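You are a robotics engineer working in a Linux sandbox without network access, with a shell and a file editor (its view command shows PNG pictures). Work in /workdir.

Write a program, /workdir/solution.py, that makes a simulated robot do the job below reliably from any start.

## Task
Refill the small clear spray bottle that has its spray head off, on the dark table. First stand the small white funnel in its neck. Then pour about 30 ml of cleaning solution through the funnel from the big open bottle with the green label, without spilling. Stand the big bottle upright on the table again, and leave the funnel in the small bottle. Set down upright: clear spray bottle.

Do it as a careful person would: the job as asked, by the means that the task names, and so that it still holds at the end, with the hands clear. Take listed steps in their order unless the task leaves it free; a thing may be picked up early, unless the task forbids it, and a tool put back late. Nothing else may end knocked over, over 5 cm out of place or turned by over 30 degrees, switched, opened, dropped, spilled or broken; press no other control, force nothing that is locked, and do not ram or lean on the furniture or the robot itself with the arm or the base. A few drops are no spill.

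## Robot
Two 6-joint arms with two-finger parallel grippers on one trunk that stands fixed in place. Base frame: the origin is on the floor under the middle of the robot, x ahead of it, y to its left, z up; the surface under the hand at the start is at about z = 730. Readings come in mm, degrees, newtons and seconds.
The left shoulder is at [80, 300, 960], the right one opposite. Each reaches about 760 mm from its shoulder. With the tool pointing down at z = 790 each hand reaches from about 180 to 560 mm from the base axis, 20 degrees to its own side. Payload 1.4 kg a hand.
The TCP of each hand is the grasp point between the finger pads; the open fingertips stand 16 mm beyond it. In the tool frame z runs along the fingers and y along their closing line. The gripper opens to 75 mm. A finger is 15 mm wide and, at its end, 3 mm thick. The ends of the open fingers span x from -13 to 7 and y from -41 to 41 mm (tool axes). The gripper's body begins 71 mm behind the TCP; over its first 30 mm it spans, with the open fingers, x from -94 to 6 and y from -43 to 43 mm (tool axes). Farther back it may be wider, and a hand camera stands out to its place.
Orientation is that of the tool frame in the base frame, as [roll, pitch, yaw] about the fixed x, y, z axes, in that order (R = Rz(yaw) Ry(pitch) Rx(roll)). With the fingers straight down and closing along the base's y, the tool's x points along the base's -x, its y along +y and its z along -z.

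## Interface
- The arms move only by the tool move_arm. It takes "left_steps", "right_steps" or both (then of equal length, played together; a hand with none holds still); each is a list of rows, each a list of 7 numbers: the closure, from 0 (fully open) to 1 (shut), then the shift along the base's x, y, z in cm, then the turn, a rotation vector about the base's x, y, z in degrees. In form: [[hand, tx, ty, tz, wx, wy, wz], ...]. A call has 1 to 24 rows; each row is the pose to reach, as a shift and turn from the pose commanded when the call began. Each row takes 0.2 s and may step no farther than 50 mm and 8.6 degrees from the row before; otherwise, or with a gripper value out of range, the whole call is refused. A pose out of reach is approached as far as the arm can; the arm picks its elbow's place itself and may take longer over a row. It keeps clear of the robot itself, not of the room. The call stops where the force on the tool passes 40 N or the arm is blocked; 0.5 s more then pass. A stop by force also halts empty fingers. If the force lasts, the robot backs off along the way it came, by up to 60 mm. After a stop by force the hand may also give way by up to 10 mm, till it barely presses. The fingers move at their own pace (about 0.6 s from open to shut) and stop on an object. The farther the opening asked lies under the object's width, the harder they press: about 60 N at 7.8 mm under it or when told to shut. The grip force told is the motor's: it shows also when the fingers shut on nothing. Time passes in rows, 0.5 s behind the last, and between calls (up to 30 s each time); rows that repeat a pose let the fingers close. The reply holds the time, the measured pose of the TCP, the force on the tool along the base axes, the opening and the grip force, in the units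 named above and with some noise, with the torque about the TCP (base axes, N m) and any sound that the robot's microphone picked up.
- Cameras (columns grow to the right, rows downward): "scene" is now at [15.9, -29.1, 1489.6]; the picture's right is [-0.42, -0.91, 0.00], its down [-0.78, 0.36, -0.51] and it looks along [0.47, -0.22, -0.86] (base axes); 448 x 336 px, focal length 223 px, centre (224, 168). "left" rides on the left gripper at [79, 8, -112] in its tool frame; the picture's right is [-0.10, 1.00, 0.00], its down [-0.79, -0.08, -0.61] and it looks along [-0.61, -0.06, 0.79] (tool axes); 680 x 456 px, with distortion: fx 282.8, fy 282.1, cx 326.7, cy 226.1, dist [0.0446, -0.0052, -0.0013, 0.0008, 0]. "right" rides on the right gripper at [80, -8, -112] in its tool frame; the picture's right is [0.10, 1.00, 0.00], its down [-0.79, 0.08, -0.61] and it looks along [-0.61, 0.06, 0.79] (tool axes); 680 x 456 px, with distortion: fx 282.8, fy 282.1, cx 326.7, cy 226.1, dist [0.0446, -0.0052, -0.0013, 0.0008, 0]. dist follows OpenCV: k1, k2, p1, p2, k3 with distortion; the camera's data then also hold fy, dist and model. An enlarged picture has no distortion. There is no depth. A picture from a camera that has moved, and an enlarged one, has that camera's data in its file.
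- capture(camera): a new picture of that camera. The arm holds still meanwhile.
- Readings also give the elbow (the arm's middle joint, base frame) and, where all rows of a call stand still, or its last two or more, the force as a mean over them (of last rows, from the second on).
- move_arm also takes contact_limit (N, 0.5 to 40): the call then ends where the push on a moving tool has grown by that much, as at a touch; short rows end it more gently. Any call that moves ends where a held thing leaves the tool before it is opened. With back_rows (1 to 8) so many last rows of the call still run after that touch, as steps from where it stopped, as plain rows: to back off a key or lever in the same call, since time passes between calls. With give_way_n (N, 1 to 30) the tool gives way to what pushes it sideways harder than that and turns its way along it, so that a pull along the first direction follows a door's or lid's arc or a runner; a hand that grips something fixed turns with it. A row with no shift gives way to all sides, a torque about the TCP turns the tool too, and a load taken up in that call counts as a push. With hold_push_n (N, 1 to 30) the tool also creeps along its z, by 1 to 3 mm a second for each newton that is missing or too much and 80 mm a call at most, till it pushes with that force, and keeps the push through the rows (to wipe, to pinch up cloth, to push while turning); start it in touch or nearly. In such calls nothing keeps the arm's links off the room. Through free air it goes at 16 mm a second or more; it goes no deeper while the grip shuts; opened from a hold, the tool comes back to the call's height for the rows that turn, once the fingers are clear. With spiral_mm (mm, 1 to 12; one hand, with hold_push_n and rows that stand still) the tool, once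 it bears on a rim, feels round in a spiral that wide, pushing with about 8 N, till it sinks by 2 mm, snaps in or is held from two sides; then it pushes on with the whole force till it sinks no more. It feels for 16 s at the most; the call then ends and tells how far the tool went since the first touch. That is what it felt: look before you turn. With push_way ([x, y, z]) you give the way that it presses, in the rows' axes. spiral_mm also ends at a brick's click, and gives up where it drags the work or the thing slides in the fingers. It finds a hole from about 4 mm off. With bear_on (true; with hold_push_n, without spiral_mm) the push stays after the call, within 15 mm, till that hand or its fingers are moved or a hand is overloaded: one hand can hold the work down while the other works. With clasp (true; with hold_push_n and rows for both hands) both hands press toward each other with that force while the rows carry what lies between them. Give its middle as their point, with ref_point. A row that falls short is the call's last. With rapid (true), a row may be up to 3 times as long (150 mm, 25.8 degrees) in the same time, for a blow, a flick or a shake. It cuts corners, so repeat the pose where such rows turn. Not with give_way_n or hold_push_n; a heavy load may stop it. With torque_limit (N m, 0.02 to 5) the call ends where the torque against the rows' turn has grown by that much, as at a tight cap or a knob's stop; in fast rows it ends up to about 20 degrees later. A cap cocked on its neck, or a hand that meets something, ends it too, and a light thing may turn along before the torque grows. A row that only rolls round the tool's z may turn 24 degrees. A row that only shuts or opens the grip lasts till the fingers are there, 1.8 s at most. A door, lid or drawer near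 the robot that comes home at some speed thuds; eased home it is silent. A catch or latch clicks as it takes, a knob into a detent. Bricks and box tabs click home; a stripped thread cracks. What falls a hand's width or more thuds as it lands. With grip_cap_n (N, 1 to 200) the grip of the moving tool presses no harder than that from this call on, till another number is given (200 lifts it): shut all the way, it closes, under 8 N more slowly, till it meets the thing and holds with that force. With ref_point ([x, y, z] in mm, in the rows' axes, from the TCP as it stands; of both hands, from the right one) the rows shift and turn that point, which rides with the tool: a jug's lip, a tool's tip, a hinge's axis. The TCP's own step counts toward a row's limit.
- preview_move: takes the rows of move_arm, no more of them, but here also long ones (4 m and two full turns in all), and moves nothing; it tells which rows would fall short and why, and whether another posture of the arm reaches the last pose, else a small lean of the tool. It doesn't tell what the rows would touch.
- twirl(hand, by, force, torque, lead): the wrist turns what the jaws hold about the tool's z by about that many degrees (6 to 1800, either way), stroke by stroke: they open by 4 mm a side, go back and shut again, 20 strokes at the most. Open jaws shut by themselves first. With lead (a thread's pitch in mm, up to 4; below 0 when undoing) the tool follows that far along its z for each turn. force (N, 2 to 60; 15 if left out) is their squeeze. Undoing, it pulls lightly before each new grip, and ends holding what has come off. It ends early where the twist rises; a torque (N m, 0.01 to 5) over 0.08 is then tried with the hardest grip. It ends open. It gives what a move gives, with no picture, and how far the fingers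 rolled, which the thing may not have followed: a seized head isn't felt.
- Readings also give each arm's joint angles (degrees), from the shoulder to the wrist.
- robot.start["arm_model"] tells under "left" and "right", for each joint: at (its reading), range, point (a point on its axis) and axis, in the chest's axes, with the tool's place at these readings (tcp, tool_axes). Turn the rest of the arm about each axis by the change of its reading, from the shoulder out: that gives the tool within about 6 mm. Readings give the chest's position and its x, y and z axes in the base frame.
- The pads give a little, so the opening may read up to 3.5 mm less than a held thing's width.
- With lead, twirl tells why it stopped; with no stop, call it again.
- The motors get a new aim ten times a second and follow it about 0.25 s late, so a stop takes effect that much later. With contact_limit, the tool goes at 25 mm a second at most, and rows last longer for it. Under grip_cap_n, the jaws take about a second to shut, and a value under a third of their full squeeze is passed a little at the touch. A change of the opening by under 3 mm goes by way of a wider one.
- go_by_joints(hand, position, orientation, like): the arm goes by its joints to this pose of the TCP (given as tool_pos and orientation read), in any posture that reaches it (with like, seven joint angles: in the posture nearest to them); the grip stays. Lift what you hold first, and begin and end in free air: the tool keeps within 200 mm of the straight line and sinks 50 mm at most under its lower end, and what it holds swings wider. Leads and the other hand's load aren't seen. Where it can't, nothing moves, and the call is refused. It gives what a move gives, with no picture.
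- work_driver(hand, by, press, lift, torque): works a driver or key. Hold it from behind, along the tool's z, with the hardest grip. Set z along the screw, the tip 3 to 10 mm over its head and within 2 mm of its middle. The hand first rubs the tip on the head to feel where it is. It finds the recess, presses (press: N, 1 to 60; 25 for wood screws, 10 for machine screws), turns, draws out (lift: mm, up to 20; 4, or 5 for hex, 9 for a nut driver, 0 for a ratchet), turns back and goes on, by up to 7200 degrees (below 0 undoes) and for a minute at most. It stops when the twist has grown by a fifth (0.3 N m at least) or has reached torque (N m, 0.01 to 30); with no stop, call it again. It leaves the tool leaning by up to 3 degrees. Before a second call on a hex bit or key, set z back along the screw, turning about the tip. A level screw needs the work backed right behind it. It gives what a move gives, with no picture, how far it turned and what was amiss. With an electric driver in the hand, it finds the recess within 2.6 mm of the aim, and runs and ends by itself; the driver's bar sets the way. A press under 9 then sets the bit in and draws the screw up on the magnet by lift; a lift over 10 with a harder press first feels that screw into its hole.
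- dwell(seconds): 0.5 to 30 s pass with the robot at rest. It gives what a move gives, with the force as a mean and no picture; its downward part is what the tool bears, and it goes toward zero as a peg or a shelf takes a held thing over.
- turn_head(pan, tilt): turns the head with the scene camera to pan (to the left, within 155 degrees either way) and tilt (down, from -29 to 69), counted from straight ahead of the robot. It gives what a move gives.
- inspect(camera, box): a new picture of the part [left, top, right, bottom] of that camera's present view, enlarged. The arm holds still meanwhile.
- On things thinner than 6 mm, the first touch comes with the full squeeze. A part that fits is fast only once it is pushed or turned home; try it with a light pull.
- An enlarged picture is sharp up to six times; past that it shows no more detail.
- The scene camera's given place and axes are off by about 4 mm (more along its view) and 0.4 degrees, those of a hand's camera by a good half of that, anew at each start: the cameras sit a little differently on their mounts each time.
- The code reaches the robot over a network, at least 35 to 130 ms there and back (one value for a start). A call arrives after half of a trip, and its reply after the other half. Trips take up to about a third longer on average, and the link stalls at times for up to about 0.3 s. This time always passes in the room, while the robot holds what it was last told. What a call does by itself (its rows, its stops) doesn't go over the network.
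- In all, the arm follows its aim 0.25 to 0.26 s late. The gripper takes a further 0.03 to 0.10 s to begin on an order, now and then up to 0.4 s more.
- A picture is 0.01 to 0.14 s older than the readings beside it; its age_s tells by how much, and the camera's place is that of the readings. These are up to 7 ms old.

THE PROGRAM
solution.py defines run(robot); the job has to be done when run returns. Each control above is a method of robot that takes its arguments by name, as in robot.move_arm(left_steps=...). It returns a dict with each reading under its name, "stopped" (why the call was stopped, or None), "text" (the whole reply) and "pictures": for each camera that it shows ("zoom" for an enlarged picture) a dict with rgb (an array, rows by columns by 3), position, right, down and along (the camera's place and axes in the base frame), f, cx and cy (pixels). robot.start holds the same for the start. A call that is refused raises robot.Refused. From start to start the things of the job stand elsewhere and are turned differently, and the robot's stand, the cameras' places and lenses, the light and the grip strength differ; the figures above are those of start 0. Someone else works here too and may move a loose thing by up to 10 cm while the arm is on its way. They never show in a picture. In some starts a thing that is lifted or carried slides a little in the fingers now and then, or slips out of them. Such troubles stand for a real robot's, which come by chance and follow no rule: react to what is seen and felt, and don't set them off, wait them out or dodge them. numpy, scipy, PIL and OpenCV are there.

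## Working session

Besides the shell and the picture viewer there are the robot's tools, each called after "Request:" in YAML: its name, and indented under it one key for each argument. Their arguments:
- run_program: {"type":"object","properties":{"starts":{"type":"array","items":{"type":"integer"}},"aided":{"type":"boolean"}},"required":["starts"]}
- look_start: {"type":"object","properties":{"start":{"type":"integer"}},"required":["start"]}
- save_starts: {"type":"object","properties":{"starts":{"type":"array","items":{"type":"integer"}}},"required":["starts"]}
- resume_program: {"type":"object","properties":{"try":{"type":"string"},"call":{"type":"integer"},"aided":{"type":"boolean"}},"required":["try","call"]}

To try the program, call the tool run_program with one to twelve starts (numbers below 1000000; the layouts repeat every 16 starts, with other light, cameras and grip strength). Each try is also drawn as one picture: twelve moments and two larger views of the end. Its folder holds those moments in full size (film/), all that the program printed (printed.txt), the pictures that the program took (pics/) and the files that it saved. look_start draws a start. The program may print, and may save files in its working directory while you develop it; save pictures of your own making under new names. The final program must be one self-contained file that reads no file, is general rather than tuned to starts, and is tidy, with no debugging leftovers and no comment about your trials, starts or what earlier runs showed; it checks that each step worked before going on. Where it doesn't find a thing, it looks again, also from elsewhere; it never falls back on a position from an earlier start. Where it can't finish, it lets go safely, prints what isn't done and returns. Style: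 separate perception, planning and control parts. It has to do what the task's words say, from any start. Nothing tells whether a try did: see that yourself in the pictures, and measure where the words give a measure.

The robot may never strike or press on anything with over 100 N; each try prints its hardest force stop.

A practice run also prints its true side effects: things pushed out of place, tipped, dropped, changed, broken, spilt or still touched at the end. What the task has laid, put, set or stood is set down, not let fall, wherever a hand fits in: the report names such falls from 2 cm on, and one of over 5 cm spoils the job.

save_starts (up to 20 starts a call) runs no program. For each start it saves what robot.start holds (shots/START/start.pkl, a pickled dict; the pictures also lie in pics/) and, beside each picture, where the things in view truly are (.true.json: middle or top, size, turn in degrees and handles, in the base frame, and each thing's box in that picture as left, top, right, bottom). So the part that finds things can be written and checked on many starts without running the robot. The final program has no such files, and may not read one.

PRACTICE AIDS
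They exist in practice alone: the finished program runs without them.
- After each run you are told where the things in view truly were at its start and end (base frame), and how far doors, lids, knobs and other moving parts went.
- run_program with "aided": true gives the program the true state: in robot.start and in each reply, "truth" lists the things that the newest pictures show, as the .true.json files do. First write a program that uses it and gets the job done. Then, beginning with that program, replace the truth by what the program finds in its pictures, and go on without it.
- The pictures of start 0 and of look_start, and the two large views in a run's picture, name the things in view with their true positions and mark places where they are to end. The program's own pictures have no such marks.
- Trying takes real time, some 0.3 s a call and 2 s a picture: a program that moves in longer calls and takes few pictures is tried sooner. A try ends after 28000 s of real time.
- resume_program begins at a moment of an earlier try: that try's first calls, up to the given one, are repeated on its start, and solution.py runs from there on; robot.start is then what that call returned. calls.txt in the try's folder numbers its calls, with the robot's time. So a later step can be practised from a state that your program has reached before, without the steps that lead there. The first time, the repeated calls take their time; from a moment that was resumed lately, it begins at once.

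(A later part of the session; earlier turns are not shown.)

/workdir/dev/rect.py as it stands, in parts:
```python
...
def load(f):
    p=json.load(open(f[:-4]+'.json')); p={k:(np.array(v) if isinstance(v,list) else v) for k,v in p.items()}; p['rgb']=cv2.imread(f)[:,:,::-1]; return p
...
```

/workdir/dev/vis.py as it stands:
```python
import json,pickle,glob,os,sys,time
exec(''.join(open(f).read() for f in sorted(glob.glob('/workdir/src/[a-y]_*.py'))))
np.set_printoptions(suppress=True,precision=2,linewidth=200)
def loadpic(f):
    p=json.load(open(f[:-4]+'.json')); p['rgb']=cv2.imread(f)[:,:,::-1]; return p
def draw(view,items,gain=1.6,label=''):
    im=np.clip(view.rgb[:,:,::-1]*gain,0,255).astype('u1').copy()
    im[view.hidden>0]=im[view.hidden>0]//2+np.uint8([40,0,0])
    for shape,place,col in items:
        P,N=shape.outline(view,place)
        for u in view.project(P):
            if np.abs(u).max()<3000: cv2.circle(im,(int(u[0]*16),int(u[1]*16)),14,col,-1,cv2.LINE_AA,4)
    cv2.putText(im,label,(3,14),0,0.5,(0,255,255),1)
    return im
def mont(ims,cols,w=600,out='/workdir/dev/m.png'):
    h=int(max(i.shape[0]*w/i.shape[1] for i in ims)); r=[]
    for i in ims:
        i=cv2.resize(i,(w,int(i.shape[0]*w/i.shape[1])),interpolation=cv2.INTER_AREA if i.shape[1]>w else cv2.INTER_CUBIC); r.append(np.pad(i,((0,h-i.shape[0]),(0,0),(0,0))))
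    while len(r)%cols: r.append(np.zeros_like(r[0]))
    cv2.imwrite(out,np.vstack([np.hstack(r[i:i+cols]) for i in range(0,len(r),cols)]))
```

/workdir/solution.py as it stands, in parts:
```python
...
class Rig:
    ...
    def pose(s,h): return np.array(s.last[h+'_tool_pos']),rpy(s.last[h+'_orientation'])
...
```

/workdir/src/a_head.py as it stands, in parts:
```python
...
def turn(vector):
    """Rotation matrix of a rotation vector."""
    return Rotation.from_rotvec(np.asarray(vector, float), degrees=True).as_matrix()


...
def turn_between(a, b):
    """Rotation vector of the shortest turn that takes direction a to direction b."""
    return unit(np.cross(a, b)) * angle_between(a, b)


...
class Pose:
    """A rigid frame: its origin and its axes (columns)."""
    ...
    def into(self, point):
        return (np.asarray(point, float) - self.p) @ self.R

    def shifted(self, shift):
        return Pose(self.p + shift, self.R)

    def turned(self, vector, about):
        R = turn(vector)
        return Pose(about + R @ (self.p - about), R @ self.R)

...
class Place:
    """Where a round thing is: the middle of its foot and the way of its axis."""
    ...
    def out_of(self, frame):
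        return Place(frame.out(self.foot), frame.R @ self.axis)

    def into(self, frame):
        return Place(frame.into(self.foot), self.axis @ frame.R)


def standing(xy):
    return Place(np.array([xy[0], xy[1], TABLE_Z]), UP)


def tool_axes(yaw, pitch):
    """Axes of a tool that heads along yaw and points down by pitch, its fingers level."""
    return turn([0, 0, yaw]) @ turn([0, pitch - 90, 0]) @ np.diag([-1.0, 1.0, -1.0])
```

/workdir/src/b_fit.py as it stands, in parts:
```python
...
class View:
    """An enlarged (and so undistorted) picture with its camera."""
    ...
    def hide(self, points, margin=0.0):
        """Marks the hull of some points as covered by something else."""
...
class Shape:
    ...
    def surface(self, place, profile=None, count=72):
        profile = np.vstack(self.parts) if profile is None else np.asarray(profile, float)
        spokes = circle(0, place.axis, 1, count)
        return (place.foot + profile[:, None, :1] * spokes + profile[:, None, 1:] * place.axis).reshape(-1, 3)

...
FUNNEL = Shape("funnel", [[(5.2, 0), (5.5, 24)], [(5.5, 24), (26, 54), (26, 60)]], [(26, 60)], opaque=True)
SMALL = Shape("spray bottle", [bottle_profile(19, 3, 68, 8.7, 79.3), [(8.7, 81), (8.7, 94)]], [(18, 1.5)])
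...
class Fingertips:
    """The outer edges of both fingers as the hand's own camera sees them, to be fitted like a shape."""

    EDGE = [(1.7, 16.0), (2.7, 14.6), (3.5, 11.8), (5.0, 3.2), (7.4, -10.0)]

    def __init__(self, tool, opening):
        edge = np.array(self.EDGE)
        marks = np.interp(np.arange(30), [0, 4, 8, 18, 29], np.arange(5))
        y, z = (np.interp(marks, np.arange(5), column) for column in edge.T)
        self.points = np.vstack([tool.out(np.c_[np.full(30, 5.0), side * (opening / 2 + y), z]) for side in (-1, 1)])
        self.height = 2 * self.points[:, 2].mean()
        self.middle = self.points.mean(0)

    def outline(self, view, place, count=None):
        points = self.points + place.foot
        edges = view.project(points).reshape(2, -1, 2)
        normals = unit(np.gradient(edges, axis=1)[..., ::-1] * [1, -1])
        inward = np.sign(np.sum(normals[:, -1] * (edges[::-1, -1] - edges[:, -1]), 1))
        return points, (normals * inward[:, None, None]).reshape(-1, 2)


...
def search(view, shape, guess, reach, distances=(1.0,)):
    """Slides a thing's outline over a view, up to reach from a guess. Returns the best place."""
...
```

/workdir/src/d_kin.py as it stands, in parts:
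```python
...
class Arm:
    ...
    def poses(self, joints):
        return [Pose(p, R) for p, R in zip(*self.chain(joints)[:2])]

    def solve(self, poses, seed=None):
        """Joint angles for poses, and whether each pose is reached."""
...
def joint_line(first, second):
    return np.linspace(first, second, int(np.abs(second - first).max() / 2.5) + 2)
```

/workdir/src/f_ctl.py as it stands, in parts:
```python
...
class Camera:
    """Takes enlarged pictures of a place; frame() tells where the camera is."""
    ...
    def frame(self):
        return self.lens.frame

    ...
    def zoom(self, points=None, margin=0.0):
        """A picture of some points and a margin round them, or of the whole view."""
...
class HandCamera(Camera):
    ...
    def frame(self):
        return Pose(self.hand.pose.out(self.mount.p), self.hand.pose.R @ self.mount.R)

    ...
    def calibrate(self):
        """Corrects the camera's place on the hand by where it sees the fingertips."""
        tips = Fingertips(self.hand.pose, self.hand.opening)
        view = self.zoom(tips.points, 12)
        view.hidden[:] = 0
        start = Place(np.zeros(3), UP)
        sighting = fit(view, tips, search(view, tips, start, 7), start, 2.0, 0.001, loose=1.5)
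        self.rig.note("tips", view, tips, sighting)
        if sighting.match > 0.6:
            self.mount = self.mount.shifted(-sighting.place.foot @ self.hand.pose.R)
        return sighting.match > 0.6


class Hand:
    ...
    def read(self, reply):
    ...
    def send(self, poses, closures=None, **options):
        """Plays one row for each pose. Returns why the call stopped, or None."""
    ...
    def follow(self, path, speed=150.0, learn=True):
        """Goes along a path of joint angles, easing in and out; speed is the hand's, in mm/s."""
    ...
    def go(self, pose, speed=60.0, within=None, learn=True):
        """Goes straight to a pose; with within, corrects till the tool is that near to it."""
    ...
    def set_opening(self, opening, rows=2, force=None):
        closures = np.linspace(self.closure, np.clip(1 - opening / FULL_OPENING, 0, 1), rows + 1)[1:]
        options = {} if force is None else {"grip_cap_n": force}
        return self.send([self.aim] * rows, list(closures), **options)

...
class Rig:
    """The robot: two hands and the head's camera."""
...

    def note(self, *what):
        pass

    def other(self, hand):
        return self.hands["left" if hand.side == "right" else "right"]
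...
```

```bash
cd /workdir; df -h . | tail -1; python3 - <<'E'
s=open('/workdir/src/b_fit.py').read()
s=s.replace('''        self.height = 2 * self.points[:, 2].mean()
        self.middle = self.points.mean(0)
''','''        self.place = Place(self.points.mean(0), UP)
''').replace('''    EDGE = [(1.7''','''    name, height = "fingertips", 0.0
    EDGE = [(1.7''').replace("points = self.points + place.foot\n","points = self.points + place.foot - self.place.foot\n")
open('/workdir/src/b_fit.py','w').write(s)
s=open('/workdir/src/f_ctl.py').read()
s=s.replace('''        start = Place(np.zeros(3), UP)
        sighting = fit(view, tips, search(view, tips, start, 7), start, 2.0, 0.001, loose=1.5)
        self.rig.note("tips", view, tips, sighting)
''','''        sighting = fit(view, tips, search(view, tips, tips.place, 7), tips.place, 2.0, 0.001, loose=1.5)
''').replace("self.mount.shifted(-sighting.place.foot @ self.hand.pose.R)","self.mount.shifted((tips.place.foot - sighting.place.foot) @ self.hand.pose.R)")
s=s.replace('''    def note(self, *what):
        pass

''','')
open('/workdir/src/f_ctl.py','w').write(s)
E
cat > dev/tail.py <<'E'


# ---- dev instrumentation ----
import pickle as _pk, time as _time, traceback as _tb, json as _json
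np.set_printoptions(suppress=True,precision=1,linewidth=200)
_FITS=[]; _CALLS=[]; _TRUTH={}; _NOW=[0.0]; _VIEWS=[]
def _pack(view):
    if not hasattr(view,'_id'):
        view._id=len(_VIEWS)
        _VIEWS.append(dict(jpg=cv2.imencode('.jpg',view.rgb[:,:,::-1].astype('u1'),[cv2.IMWRITE_JPEG_QUALITY,96,cv2.IMWRITE_JPEG_SAMPLING_FACTOR,cv2.IMWRITE_JPEG_SAMPLING_FACTOR_444])[1],p=view.frame.p,R=view.frame.R,f=view.f,centre=view.centre,call=len(_CALLS),t=_NOW[0],cam=_CALLS[-1][1].get('camera') if _CALLS else None))
    _VIEWS[view._id]['hidden']=cv2.imencode('.png',view.hidden)[1]
    return view._id
_fit=fit
def fit(view,shape,start,prior,*a,**k):
    r=_fit(view,shape,start,prior,*a,**k)
    _FITS.append(dict(view=_pack(view),hidden=cv2.imencode('.png',view.hidden)[1],shape=shape.name,tips=getattr(shape,'points',None),start=(start.foot,start.axis),prior=(prior.foot,prior.axis),a=a,k=k,foot=r.place.foot,axis=r.place.axis,seen=r.seen,match=r.match,truth=dict(_TRUTH)))
    return r
_zoom=Camera.zoom
def _z(self,*a,**k):
    v=_zoom(self,*a,**k); _pack(v); return v
Camera.zoom=_z
class _Proxy:
    def __init__(s,r): s._r=r; s.start=r.start; s.Refused=r.Refused; s._see(r.start)
    def _see(s,r):
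        _NOW[0]=r.get('t',_NOW[0])
        for t in r.get('truth',[]): _TRUTH[t['name']]=t
    def __getattr__(s,n):
        def call(**k):
            r=getattr(s._r,n)(**k); s._see(r)
            _CALLS.append((n,k,{a:b for a,b in r.items() if a!='pictures'}))
            extra=[l for l in r['text'].split('\n') if not l.startswith(('left_','right_','chest','head','t:','taken')) and 'joints allow' not in l and 'times; it has' not in l]
            if extra or r['stopped']: print('   [%d %s]'%(len(_CALLS),n),r['stopped'],extra)
            return r
        return call
def dbg(*a): print('  %5.1f #%d f%d'%(_NOW[0],len(_CALLS),len(_FITS)),*[round(float(x),2) if isinstance(x,(float,np.floating)) else x for x in a])
def truth(n):
    t=_TRUTH.get({'F':'small white funnel','S':'white-topped spray bottle','B':'solution bottle'}[n]); return t and {k:v for k,v in t.items() if k not in('name','size')}
_run=run
def run(robot):
    t0=_time.time()
    try: _run(_Proxy(robot))
    except Exception: print(_tb.format_exc())
    _pk.dump(dict(fits=_FITS,views=_VIEWS,calls=_CALLS,start={a:b for a,b in robot.start.items() if a!='pictures'}),open('log.pkl','wb'))
    print('real %.0f cpu %.0f'%(_time.time()-t0,_time.process_time()))
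E
cat > dev/build.sh <<'E'
#!/bin/bash
# build.sh [extra files...] : dev build.  build.sh final : the clean program
cd /workdir
if [ "$1" = final ]; then cat src/[a-y]_*.py > solution.py; else cat src/[a-y]_*.py "$@" dev/tail.py > solution.py; fi
python3 -m py_compile solution.py && wc -l solution.py
E
chmod +x dev/build.sh
cat >> dev/vis.py <<'E'
SH={s.name:s for s in list(globals().values()) if isinstance(s,Shape)}
def loadlog(run):
    d=glob.glob(f'/workdir/runs/{int(run):03d}_*')[0]; return pickle.load(open(d+'/log.pkl','rb'))
def getview(L,i,hidden=None):
    d=L['views'][i]; R=d['R']
    v=View(dict(rgb=cv2.imdecode(d['jpg'],1)[:,:,::-1],position=d['p'],right=R[:,0],down=R[:,1],along=R[:,2],f=d['f'],cx=d['centre'][0]+.5,cy=d['centre'][1]+.5))
    v.hidden=cv2.imdecode(d['hidden'] if hidden is None else hidden,0); return v
def fitshape(F):
    if F['shape']=='fingertips':
        s=Fingertips.__new__(Fingertips); s.points=F['tips']; s.place=Place(s.points.mean(0),UP); return s
    return SH[F['shape']]
def showfits(L,idx,gain=1.5):
    ims=[]
    for i in idx:
        F=L['fits'][i]; v=getview(L,F['view'],F['hidden'])
        ims.append(draw(v,[(fitshape(F),Place(F['foot'],F['axis']),(0,0,255))],gain,'f%d v%d t%.0f seen %.2f match %.2f'%(i,F['view'],L['views'][F['view']]['t'],F['seen'],F['match'])))
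    return ims
E
cat > dev/sf.py <<'E'
# sf.py run cols width idx...  : show fits (idx) or views (vN)
exec(open('/workdir/dev/vis.py').read())
L=loadlog(sys.argv[1]); ims=[]
for a in sys.argv[4:]:
    if a[0]=='v':
        v=getview(L,int(a[1:])); v.hidden[:]=0; ims.append(draw(v,[],1.3,a+' t%.0f'%L['views'][int(a[1:])]['t']))
    else: ims+=showfits(L,[int(a)])
mont(ims,int(sys.argv[2]),int(sys.argv[3]))
E
cat > dev/e4.py <<'E'

def look(camera,shape,guess,reach,tilt_sd=4,view=None):
    view=view or camera.zoom(shape.surface(guess,count=12),reach*0.8+3)
    d=np.linalg.norm(guess.at(shape.height/2)-view.frame.p)
    n=int(reach/d/0.04)
    start=search(view,shape,guess,reach,1+0.03*np.arange(-n,n+1))
    return fit(view,shape,start,guess,max(reach/2,5),tilt_sd)
def grasp_pose(place,height,R,pad):
    R=turn(turn_between(UP,place.axis))@R
    return Pose(place.at(height)-R@pad,R)
def travel(hand,pose,speed=150):
    q,ok=hand.arm.solve([pose]); assert ok[0]; hand.follow(joint_line(hand.joints,q[0])[1:],speed)
def run(robot):
    rig=Rig(robot); h=rig.hands['right']
    F=standing(truth('F')['centre']); S=standing(truth('S')['centre'])
    travel(h,Pose(np.array([300,-250,1080.]),tool_axes(20,35)))
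    m=h.camera.mount.p; print(h.camera.calibrate(),h.camera.mount.p-m)
    R=tool_axes(25,70); pad=np.array([-4,0,0.])
    travel(h,grasp_pose(F,57,R,pad).shifted([0,0,110]))
    reach=30
    for up in (60,25,0,0):
        s=look(h.camera,FUNNEL,F,reach); reach=8
        dbg('funnel',s.place.foot,np.degrees(s.place.axis[:2]),s.seen,s.match,'in tool',h.pose.into(s.place.at(57))); F=s.place
        want=grasp_pose(F,57,R,pad).shifted([0,0,up]); h.go(want,within=1.5); dbg('  err',h.pose.p-want.p,h.sag)
    s=look(h.camera,FUNNEL,F,reach); dbg('final in tool',h.pose.into(s.place.at(57)),s.seen,s.match)
    h.set_opening(58,2,force=12); h.set_opening(40,6); dbg(h.opening,h.grip_force)
    s=look(h.camera,FUNNEL,F,reach); dbg('closed in tool',h.pose.into(s.place.at(57)),s.place.into(h.pose).axis*57,s.seen,s.match,truth('F'))
    held=s.place.into(h.pose)
    h.go(h.pose.shifted([0,0,40]),40)
    h.go(h.pose.shifted([0,0,90]),80)
    s=look(h.camera,FUNNEL,held.out_of(h.pose),6); held=s.place.into(h.pose); dbg('lifted in tool',held.at(57),held.axis*57,s.seen,s.match,truth('F'),h.opening,h.grip_force)
    S=Place(S.foot+F.foot-standing(truth('F')['centre']).foot*0-standing([412,-72]).foot,F.axis)
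    reach=20
    for up in (35,15,6,6,2,-3,-8,-15,-21):
        now=held.out_of(h.pose)
        want=h.pose.turned(turn_between(now.axis,S.axis)*(1 if up>10 else 0),now.foot).shifted(S.at(94+up)-now.foot)
        h.go(want,within=1.0)
        now=held.out_of(h.pose)
        view=h.camera.zoom(np.vstack([FUNNEL.surface(now,count=12),SMALL.surface(S,count=12)]),reach*0.8)
        if up>0:
            f=fit(view,FUNNEL,now,now,3,3); now=f.place; held=now.into(h.pose)
        for part in FUNNEL.parts: view.hide(FUNNEL.surface(now,part,24),1)
        s=look(None,SMALL,S,reach,view=view); S=s.place; reach=6
        dbg(up,'tip-mouth',now.foot-S.at(94),'err',h.pose.p-want.p,'S',S.foot,np.degrees(S.axis[:2]),s.seen,s.match,f.match,truth('F'),truth('S')['centre'])
    h.set_opening(66,5); h.go(h.pose.shifted([0,0,60]),40)
    rig.head.zoom(SMALL.surface(standing([318,-72])),50); dbg(truth('F'),truth('S'))
E
dev/build.sh dev/e4.py
```

```text
/dev/vda        252G  1.5G   80G   2% /
811 solution.py
```

Request:
run_program:
  starts: [0]
  aided: true

```text
start 0: the program ran to its end; ended at 79 s after 68 calls; force stops 0; side effects: none; picture: runs/006_start0/film.png
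truly, at the start (base frame, mm): small white funnel middle [412.0, -72.0, 760.0], turned 173.0 degrees; white-topped spray bottle middle [318.0, -72.0, 777.0], turned -176.0 degrees; solution bottle middle [583.0, -88.0, 808.0], turned 130.0 degrees; dark table top [600.0, 292.0, 730.0], turned 180.0 degrees; pink spray button middle [419.0, -181.0, 837.0], slid to -0.0 (shut 0.0, open 5.0); pink spray head middle [419.0, -181.0, 805.0], turned -140.0 degrees; purple spray button middle [476.0, -173.0, 837.0], slid to -0.0 (shut 0.0, open 5.0); white spray button middle [280.0, -197.0, 740.0], slid to -0.0 (shut 0.0, open 5.0); white spray head middle [309.0, -184.0, 740.0], turned 115.0 degrees; purple spray head middle [476.0, -173.0, 805.0], turned -30.0 degrees; pink-topped spray bottle middle [419.0, -181.0, 776.0], turned -140.0 degrees; dip tube of the white head middle [356.0, -164.0, 736.0], turned to 0.1 degrees (shut -32.0, open 32.0); dip tube of the pink head middle [422.0, -179.0, 756.0], turned to -0.1 degrees (shut -32.0, open 32.0); purple-topped spray bottle middle [476.0, -173.0, 776.0], turned -30.0 degrees; dip tube of the purple head middle [472.0, -175.0, 756.0], turned to -0.1 degrees (shut -32.0, open 32.0); blue spray button middle [470.0, 650.0, 837.0], slid to -0.0 (shut 0.0, open 5.0)
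truly, at the end (base frame, mm): small white funnel middle [317.0, -73.0, 828.0], turned 179.0 degrees; white-topped spray bottle middle [317.0, -73.0, 777.0], turned -177.0 degrees; solution bottle middle [583.0, -88.0, 808.0], turned 130.0 degrees; dark table top [600.0, 292.0, 730.0], turned 180.0 degrees; pink spray button middle [419.0, -181.0, 837.0], slid to -0.0 (shut 0.0, open 5.0); pink spray head middle [419.0, -181.0, 805.0], turned -140.0 degrees; purple spray button middle [476.0, -173.0, 837.0], slid to -0.0 (shut 0.0, open 5.0); dip tube of the white head middle [356.0, -164.0, 736.0], turned to 0.1 degrees (shut -32.0, open 32.0); pink-topped spray bottle middle [419.0, -181.0, 776.0], turned -140.0 degrees; purple spray head middle [476.0, -173.0, 805.0], turned -30.0 degrees; dip tube of the pink head middle [422.0, -179.0, 756.0], turned to -0.1 degrees (shut -32.0, open 32.0); purple-topped spray bottle middle [476.0, -173.0, 776.0], turned -30.0 degrees; dip tube of the purple head middle [472.0, -175.0, 756.0], turned to -0.1 degrees (shut -32.0, open 32.0); blue spray button middle [470.0, 650.0, 837.0], slid to -0.0 (shut 0.0, open 5.0); blue spray head middle [470.0, 650.0, 805.0], turned 0.0 degrees
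truly, parts that move: pink spray button slides from 0 (shut) to 5 (open) mm: -0 at the start, -0 to -0 on the way, -0 at the end; purple spray button slides from 0 (shut) to 5 (open) mm: -0 at the start, -0 to -0 on the way, -0 at the end; white spray button slides from 0 (shut) to 5 (open) mm: -0 at the start, -0 to -0 on the way, -0 at the end; dip tube of the white head turns from -32 (shut) to 32 (open) degrees: 0.1 at the start, 0.1 to 0.1 on the way, 0.1 at the end; dip tube of the pink head turns from -32 (shut) to 32 (open) degrees: -0.1 at the start, -0.1 to -0.1 on the way, -0.1 at the end; dip tube of the purple head turns from -32 (shut) to 32 (open) degrees: -0.1 at the start, -0.1 to -0.1 on the way, -0.1 at the end; blue spray button slides from 0 (shut) to 5 (open) mm: -0 at the start, -0 to -0 on the way, -0 at the end
11.0, -72.0, 760.0], 'yaw': 173.0, 'tilt': 0, 'foot_top_z': [730.0, 790.0]}
   34.0 #26 f8 lifted in tool [-2.5 -0.   0.2] [-21.5  -0.1 -52.8] 0.73 0.88 {'centre': [409.0, -73.0, 889.0], 'yaw': 173.0, 'tilt': 0, 'foot_top_z': [859.0, 919.0]} 50.6 11.8
   40.6 #31 f10 35 tip-mouth [ 0.1  0.  28.8] err [ 0.7  1.6 -1.7] S [320.1 -63.2 738.5] [-2.7 -1.2] 0.93 0.77 0.87 {'centre': [316.0, -73.0, 888.0], 'yaw': 173.0, 'tilt': 2, 'foot_top_z': [857.0, 919.0]} [318.0, -72.0, 777.0]
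   43.5 #34 f12 15 tip-mouth [-0.5  1.2 14.4] err [ 0.2 -0.3 -0.4] S [320.5 -64.5 738.4] [-2.8 -1.4] 0.98 0.68 0.89 {'centre': [314.0, -72.0, 873.0], 'yaw': 174.0, 'tilt': 3, 'foot_top_z': [841.0, 905.0]} [318.0, -72.0, 777.0]
   45.1 #36 f14 6 tip-mouth [0.3 0.4 5.8] err [-0.5  0.3 -0.5] S [319.7 -64.6 738.4] [-3.2 -1.6] 0.96 0.66 0.87 {'centre': [314.0, -74.0, 865.0], 'yaw': 174.0, 'tilt': 3, 'foot_top_z': [833.0, 896.0]} [318.0, -72.0, 777.0]
   50.1 #41 f16 6 tip-mouth [-0.2  0.5  6. ] err [-0.9  1.2  0.8] S [319.2 -63.4 739.2] [-3.5 -1.9] 0.95 0.71 0.9 {'centre': [313.0, -74.0, 865.0], 'yaw': 174.0, 'tilt': 3, 'foot_top_z': [833.0, 897.0]} [318.0, -72.0, 777.0]
   54.9 #46 f18 2 tip-mouth [-2.3 -0.9  1. ] err [-2.4 -0.6 -1.3] S [318.5 -63.4 739. ] [-3.6 -1.9] 0.95 0.71 0.89 {'centre': [310.0, -75.0, 860.0], 'yaw': 174.0, 'tilt': 3, 'foot_top_z': [828.0, 892.0]} [318.0, -72.0, 777.0]
   58.8 #50 f19 -3 tip-mouth [-0.5  0.4 -3.5] err [ 0.3 -0.2 -0.5] S [319.1 -64.1 739. ] [-3.5 -1.9] 0.95 0.69 0.89 {'centre': [313.0, -74.0, 855.0], 'yaw': 174.0, 'tilt': 3, 'foot_top_z': [824.0, 887.0]} [318.0, -72.0, 777.0]
   63.8 #55 f20 -8 tip-mouth [ 4.3  3.7 -3.8] err [2.5 1.6 2.7] S [319.2 -65.5 737.6] [-3.9 -1.9] 0.95 0.62 0.89 {'centre': [315.0, -72.0, 854.0], 'yaw': 174.0, 'tilt': 1, 'foot_top_z': [824.0, 885.0]} [317.0, -72.0, 777.0]
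   69.0 #60 f21 -15 tip-mouth [  2.5   0.9 -13.7] err [ 1.8 -0.3  0.3] S [319.3 -66.1 736.6] [-3.6 -1.8] 0.95 0.75 0.89 {'centre': [313.0, -76.0, 843.0], 'yaw': 174.0, 'tilt': 1, 'foot_top_z': [812.0, 873.0]} [315.0, -74.0, 778.0]
   74.0 #65 f22 -21 tip-mouth [  3.2   1.2 -20. ] err [1.8 0.7 0.8] S [319.3 -66.2 736.4] [-3.5 -1.4] 0.94 0.72 0.89 {'centre': [313.0, -75.0, 837.0], 'yaw': 174.0, 'tilt': 1, 'foot_top_z': [806.0, 867.0]} [316.0, -74.0, 778.0]
   78.9 #68 f22 {'centre': [317.0, -73.0, 828.0], 'yaw': 179.0, 'tilt': 5, 'foot_top_z': [796.0, 861.0]} {'centre': [317.0, -73.0, 777.0], 'yaw': -177.0, 'tilt': 0, 'foot_top_z': [730.0, 824.0]}
real 167 cpu 8
```

```bash
cd /workdir; head -14 runs/006_start0/printed.txt; python3 dev/sf.py 6 3 600 0 1 4 8 11 12 18 20 v17; cat > dev/rows.py <<'E'
exec(open('/workdir/dev/vis.py').read())
L=loadlog(sys.argv[1]); side=sys.argv[2]; a,b=int(sys.argv[3]),int(sys.argv[4])
A=Arm(L['start'],side); st=L['start']
def P(r): return Pose(np.array(r[side+'_tool_pos']),Rotation.from_euler('xyz',r[side+'_orientation'],degrees=True).as_matrix())
aim=P(st); q=np.array(st[side+'_joint angles'])[JOINTS]; qc=q
for i,(n,k,r) in enumerate(L['calls'],1):
    if n=='move_arm' and side+'_steps' in k:
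        row=k[side+'_steps'][-1]; aim=Pose(aim.p+10*np.array(row[1:4]),turn(row[4:])@aim.R)
        q1=A.solve([P(r)],np.array(r[side+'_joint angles'])[JOINTS])[0][0]; qc1=A.solve([aim],q1)[0][0]
        if a<=i<=b:
            np.set_printoptions(formatter={'float':lambda x:'%5.2f'%x})
            print(i,len(k[side+'_steps']),'dcmd',qc1-qc,'dq',q1-q,'e',q1-qc1,'p',P(r).p,r[side+'_wrist_force'])
        q,qc=q1,qc1
E
python3 dev/rows.py 6 right 27 66
```

```text
True [-0.1  1.8 -1. ]
    7.6 #4 f2 funnel [416.  -64.3 733.7] [-1.5 -0.7] 1.0 1.0 in tool [29.7  5.9 99.4]
   12.2 #7 f2   err [-1.1 -0.5 -0.5] [ 0.1  0.1  0.1  0.   0.1 -0.1]
   12.2 #8 f3 funnel [414.9 -64.5 733.9] [-1.6 -0.7] 1.0 1.0 in tool [17.7  0.6 55.2]
   17.6 #12 f3   err [-1.4 -1.2 -0.5] [-0.1 -0.  -0.   0.4  0.  -0.1]
   17.6 #13 f4 funnel [414.7 -66.6 733.5] [-1.4 -0.8] 1.0 0.99 in tool [ 4.2 -1.5 23.5]
   22.9 #17 f4   err [-4.6 -1.5 -3.1] [ 0.   0.1 -0.1  0.5 -0.1 -0.1]
   22.9 #18 f5 funnel [412.8 -65.1 733.8] [-1.5 -0.7] 1.0 0.96 in tool [-8.6  1.6 -2. ]
   24.3 #19 f5   err [ 0.4  0.7 -0.5] [ 0.1  0.1 -0.1  0.3 -0.1  0.1]
   24.3 #20 f6 final in tool [-3.8 -0.7 -0.8] 1.0 0.99
   29.1 #22 f6 50.6 11.6
   29.1 #23 f7 closed in tool [-2.1 -0.1 -0.6] [-21.2  -0.2 -52.9] 0.73 0.9 {'centre': [411.0, -72.0, 760.0], 'yaw': 173.0, 'tilt': 0, 'foot_top_z': [730.0, 790.0]}
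   34.0 #26 f8 lifted in tool [-2.5 -0.   0.2] [-21.5  -0.1 -52.8] 0.73 0.88 {'centre': [409.0, -73.0, 889.0], 'yaw': 173.0, 'tilt': 0, 'foot_top_z': [859.0, 919.0]} 50.6 11.8
   40.6 #31 f10 35 tip-mouth [ 0.1  0.  28.8] err [ 0.7  1.6 -1.7] S [320.1 -63.2 738.5] [-2.7 -1.2] 0.93 0.77 0.87 {'centre': [316.0, -73.0, 888.0], 'yaw': 173.0, 'tilt': 2, 'foot_top_z': [857.0, 919.0]} [318.0, -72.0, 777.0]
27 11 dcmd [ 9.98 -16.98 22.37 -5.85  4.50  9.19] dq [ 9.72 -16.92 20.99 -4.82  4.07  8.77] e [-0.38  0.62 -0.62  0.58 -0.41 -0.45] p [313.70 -68.10 921.10] [3.2, 1.5, 0.5]
28 2 dcmd [ 0.06 -0.00  0.27 -0.05  0.00  0.21] dq [ 0.24  0.04  0.41 -0.44 -0.00  0.22] e [-0.20  0.66 -0.48  0.19 -0.41 -0.44] p [312.40 -67.10 919.20] [2.6, 1.9, 0.8]
29 2 dcmd [-0.57  0.02  0.00  1.16  0.00  0.05] dq [-0.29 -0.06  0.30  0.73  0.05  0.23] e [ 0.08  0.58 -0.18 -0.24 -0.36 -0.26] p [310.30 -71.50 917.30] [1.8, 0.6, 0.5]
30 2 dcmd [ 0.69  1.26 -0.91 -1.22  0.00 -0.62] dq [ 0.43  0.38 -0.21 -0.97  0.12 -0.18] e [-0.19 -0.30  0.52  0.01 -0.24  0.18] p [312.40 -66.60 917.20] [-2.0, -4.5, -0.9]
32 3 dcmd [ 0.33 -1.88  5.42 -5.37  0.64  0.66] dq [ 0.53 -0.90  4.24 -4.78  0.79  0.46] e [ 0.01  0.68 -0.66  0.60 -0.09 -0.02] p [309.90 -67.40 905.10] [3.9, 3.2, 0.4]
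33 2 dcmd [-0.67  1.30  0.17 -0.29 -0.93 -0.77] dq [-0.35  0.13  0.41 -0.63 -0.58 -0.60] e [ 0.33 -0.50 -0.43  0.26  0.26  0.15] p [310.50 -68.00 902.80] [0.5, 0.4, 3.1]
35 2 dcmd [-0.25  0.50  1.55 -2.08 -0.16 -0.27] dq [-0.06  0.60  1.46 -1.95  0.04 -0.04] e [ 0.51 -0.39 -0.51  0.40  0.46  0.39] p [310.20 -69.00 893.90] [1.1, 1.1, 2.2]
37 2 dcmd [ 0.04 -1.40  0.10  0.02  0.04  0.04] dq [-0.14 -0.08  0.03 -0.11 -0.18 -0.06] e [ 0.33  0.93 -0.58  0.27  0.24  0.29] p [310.70 -69.00 894.30] [1.0, 3.5, -0.3]
38 2 dcmd [ 0.50 -0.04  0.07  0.92  0.64  0.57] dq [ 0.22 -0.52  0.43  0.57  0.17  0.09] e [ 0.06  0.45 -0.22 -0.09 -0.23 -0.19] p [307.10 -71.30 894.40] [3.8, 4.9, 0.8]
39 2 dcmd [-0.58  1.51 -1.09 -1.22  0.00  0.00] dq [-0.32  0.75 -0.43 -0.92  0.11  0.17] e [ 0.32 -0.31  0.45  0.21 -0.12 -0.02] p [312.40 -69.00 893.40] [-3.4, -2.7, -0.2]
40 2 dcmd [ 0.71 -1.48  0.95  1.29 -0.64 -0.58] dq [ 0.33 -0.55  0.21  0.40 -0.49 -0.50] e [-0.05  0.63 -0.30 -0.68  0.04  0.06] p [308.70 -68.40 894.90] [3.3, 2.1, 0.0]
42 2 dcmd [-0.60  1.45  0.71 -1.93  0.00 -0.17] dq [-0.28  0.13  0.74 -1.10 -0.06 -0.28] e [ 0.27 -0.69 -0.27  0.15 -0.01 -0.06] p [309.90 -69.60 891.50] [-0.4, 0.4, 2.3]
43 2 dcmd [ 0.67  0.05 -0.95  0.99 -0.00  0.70] dq [ 0.29  0.47 -0.28  0.88  0.05  0.51] e [-0.11 -0.27  0.40  0.04  0.04 -0.25] p [306.80 -69.90 889.40] [2.4, -0.1, 0.1]
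44 2 dcmd [-0.58 -1.46  1.05 -1.44  0.00 -0.77] dq [-0.28 -0.49  0.23 -0.92 -0.04 -0.15] e [ 0.18  0.71 -0.43  0.56 -0.00  0.37] p [310.10 -69.00 891.90] [1.2, 2.5, -1.2]
45 2 dcmd [ 0.66  1.30  0.00  1.07 -0.00 -0.06] dq [ 0.39  0.21  0.11  0.50 -0.07 -0.35] e [-0.09 -0.38 -0.31 -0.00 -0.07  0.08] p [306.40 -69.50 889.60] [1.6, 0.6, 3.4]
47 2 dcmd [-0.68  0.90  0.00 -1.75 -0.32 -0.26] dq [-0.44  0.79  0.26 -1.28 -0.08 -0.34] e [ 0.15 -0.49 -0.06  0.47  0.17 -0.00] p [310.10 -69.50 885.20] [-2.9, -0.6, 0.2]
48 2 dcmd [ 0.71  0.05 -0.77  1.20  0.00  0.62] dq [ 0.34  0.03 -0.06  0.24 -0.01  0.34] e [-0.21 -0.51  0.65 -0.50  0.15 -0.28] p [308.10 -68.20 885.10] [-2.0, -3.1, -1.2]
49 2 dcmd [-0.58 -0.01 -0.07  0.05 -0.00 -0.68] dq [-0.21  0.33 -0.45  0.41 -0.08 -0.15] e [ 0.16 -0.17  0.27 -0.14  0.08  0.25] p [309.20 -68.70 885.10] [-1.9, -2.6, -0.1]
51 2 dcmd [-0.13  0.86  1.31 -1.90  0.00 -0.07] dq [-0.08  0.26  0.36 -1.97  0.05 -0.07] e [ 0.22 -0.77 -0.69 -0.21  0.13  0.25] p [313.70 -65.20 883.90] [-1.4, -1.0, 3.5]
52 2 dcmd [-0.06  0.19  0.06  1.58 -0.11  0.00] dq [-0.01 -0.00 -0.01  0.31 -0.04 -0.06] e [ 0.26 -0.97 -0.75 -1.47  0.20  0.18] p [312.80 -66.10 883.60] [-0.2, 0.6, 4.7]
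53 2 dcmd [ 0.01  0.20  0.07  0.42 -0.05 -0.00] dq [-0.09  0.02 -0.07  0.22 -0.15  0.03] e [ 0.16 -1.14 -0.89 -1.67  0.10  0.22] p [312.50 -66.50 883.60] [-0.4, 0.5, 3.4]
54 2 dcmd [-0.00  0.18  0.18  0.27  0.76 -0.00] dq [ 0.05 -0.06  0.16 -0.11  0.30 -0.04] e [ 0.21 -1.39 -0.91 -2.05 -0.36  0.17] p [312.60 -67.20 883.30] [-0.4, 1.0, 6.9]
56 3 dcmd [ 0.00  0.03  2.61 -3.87  0.00  0.00] dq [ 0.04  1.00  2.94 -1.96  0.24  0.03] e [ 0.25 -0.42 -0.59 -0.14 -0.12  0.20] p [304.90 -75.30 865.20] [0.1, 0.7, 1.4]
57 3 dcmd [ 0.01 -1.83 -1.06 -0.57 -0.60 -0.00] dq [-0.14 -0.72 -0.28 -0.23 -0.23 -0.11] e [ 0.10  0.69  0.19  0.20  0.24  0.09] p [307.80 -72.80 870.70] [-0.1, 0.3, -1.6]
58 2 dcmd [ 0.49 -0.05 -0.00 -0.41 -0.00  0.48] dq [ 0.35 -0.24  0.07 -0.46 -0.02  0.32] e [-0.03  0.50  0.26  0.15  0.22 -0.07] p [307.60 -69.70 872.20] [-0.4, 0.1, -1.3]
59 2 dcmd [-0.72  1.27 -0.03 -0.05 -0.00 -0.73] dq [-0.52  0.08 -0.03 -0.49 -0.06 -0.44] e [ 0.17 -0.69  0.26 -0.30  0.16  0.23] p [311.20 -70.70 872.40] [-2.8, -0.5, 0.2]
61 2 dcmd [ 0.54  0.58  2.11 -1.88  0.00  0.58] dq [ 0.22  1.02  1.21 -1.39  0.01  0.22] e [-0.15 -0.25 -0.63  0.19  0.17 -0.13] p [307.80 -72.00 862.20] [0.5, 0.4, 1.8]
62 2 dcmd [-0.56 -1.55  0.00 -0.26  0.00 -0.59] dq [-0.19 -0.47  0.16  0.10  0.02 -0.11] e [ 0.22  0.83 -0.48  0.56  0.19  0.35] p [308.20 -73.40 863.90] [1.2, 1.7, -1.9]
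63 2 dcmd [ 0.56  0.00 -0.92 -0.33 -0.00  0.00] dq [ 0.34 -0.13 -0.24 -0.36  0.03 -0.06] e [-0.01  0.70  0.20  0.53  0.22  0.29] p [309.20 -69.80 866.20] [-0.3, -0.8, -2.1]
64 2 dcmd [-0.70  1.21  0.00 -0.04 -0.00  0.55] dq [-0.39  0.13  0.03 -0.49 -0.06  0.05] e [ 0.30 -0.38  0.23  0.08  0.16 -0.21] p [311.80 -70.20 865.90] [-1.5, -0.4, -0.1]
66 5 dcmd [-0.00 -0.00  0.00 -0.00 -0.00 -0.00] dq [ 0.02  0.01 -0.01  0.01  0.04  0.29] e [ 0.33 -0.38  0.22  0.10  0.20  0.08] p [311.70 -70.00 865.90] [-1.6, -2.0, 0.4]
```

View /workdir/dev/m.png

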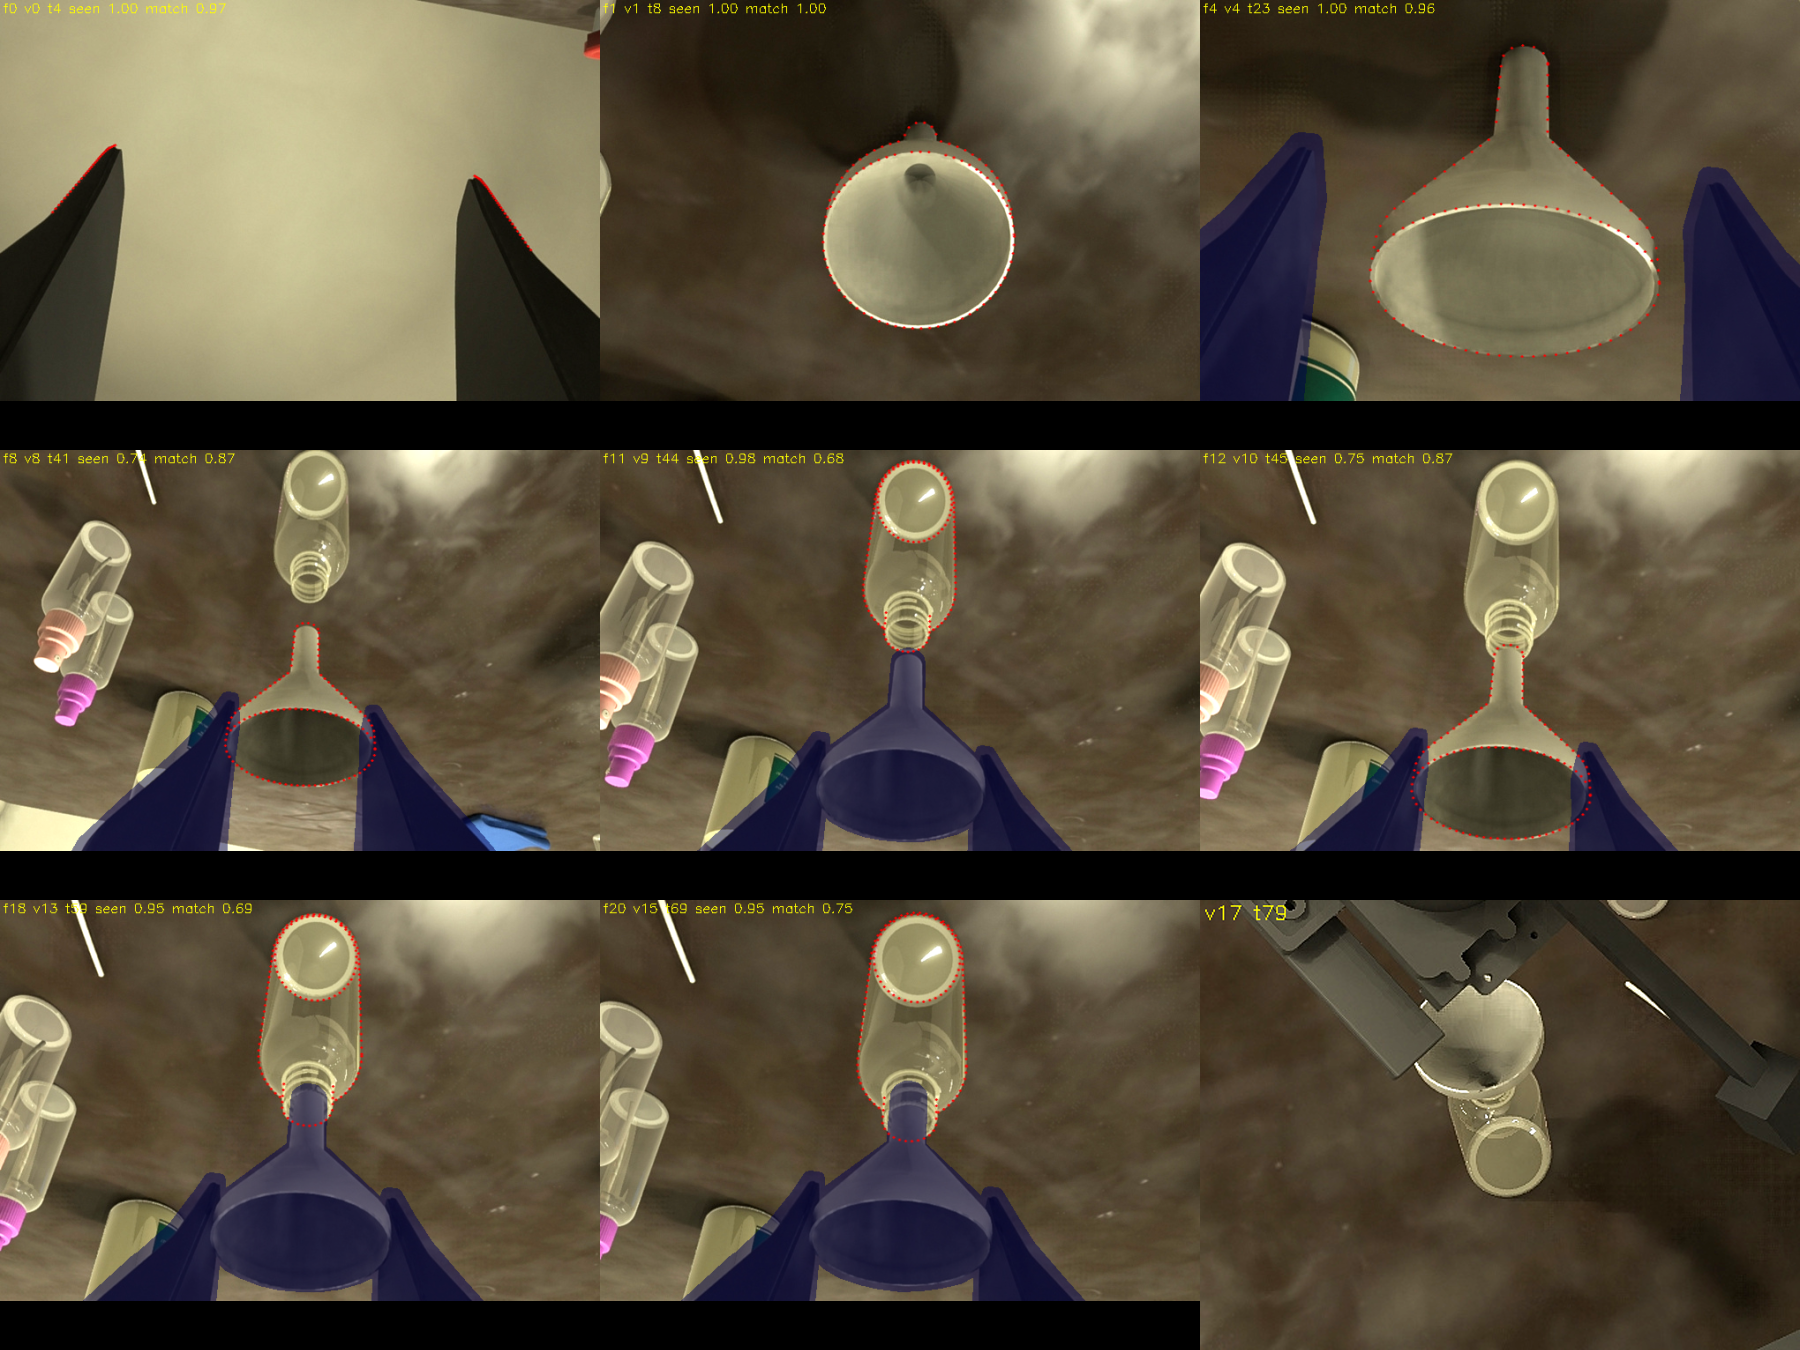

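```bash
cd /workdir
cat > dev/e5.py <<'E'
def travel(hand,pose,speed=150):
    q,ok=hand.arm.solve([pose]); assert ok[0]; hand.follow(joint_line(hand.joints,q[0])[1:],speed)
def run(robot):
    rig=Rig(robot); h=rig.hands['right']; rng=np.random.default_rng(1)
    np.set_printoptions(formatter={'float':lambda x:'%5.2f'%x})
    travel(h,Pose(np.array([400,-100,930.]),tool_axes(25,65)))
    q0=h.aim_joints.copy()
    def do(qs): h.send(h.arm.poses(qs)); h.aim_joints=qs[-1]; return h.joints-qs[-1]
    B=np.array([.2,.6,.48,.45,.3,.25])
    for name in ['ramp1','ramp8','dith1','dith2','dith1big']:
        E=[]
        for k in range(10):
            q=q0+rng.normal(size=6)*0.35; qa=h.aim_joints
            if name[:4]=='ramp':
                s=np.sign(q-h.joints); n=int(name[4:]); qs=np.linspace(qa,q+s*B,n+1)[1:]; d=q-h.joints; e=do(qs)+s*B
                print(name,'d',d,'err',e)
            else:
                amp={'dith1':np.linspace(1.6,.6,10),'dith2':np.linspace(1.35,.6,6),'dith1big':np.linspace(2.4,.5,14)}[name]
                qs=[q+a*B*(-1)**i for i,a in enumerate(amp) for _ in range(2 if name=='dith2' else 1)]+[q]
                e=do(np.array(qs)); print(name,'err',e)
            E.append(e)
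        print('==',name,np.mean(E,0),np.std(E,0))
    for n in (1,4):
        E=[]
        for sg in (1,-1):
            do(np.linspace(h.aim_joints,h.aim_joints+sg*2.0,4)[1:])
            e=[do(np.linspace(h.aim_joints,h.aim_joints+sg*0.25,n+1)[1:]) for k in range(8)]
            print('mono',n,sg,np.mean(e,0),np.std(e,0)); print(np.array(e).T)
E
dev/build.sh dev/e5.py
```

```text
793 solution.py
```

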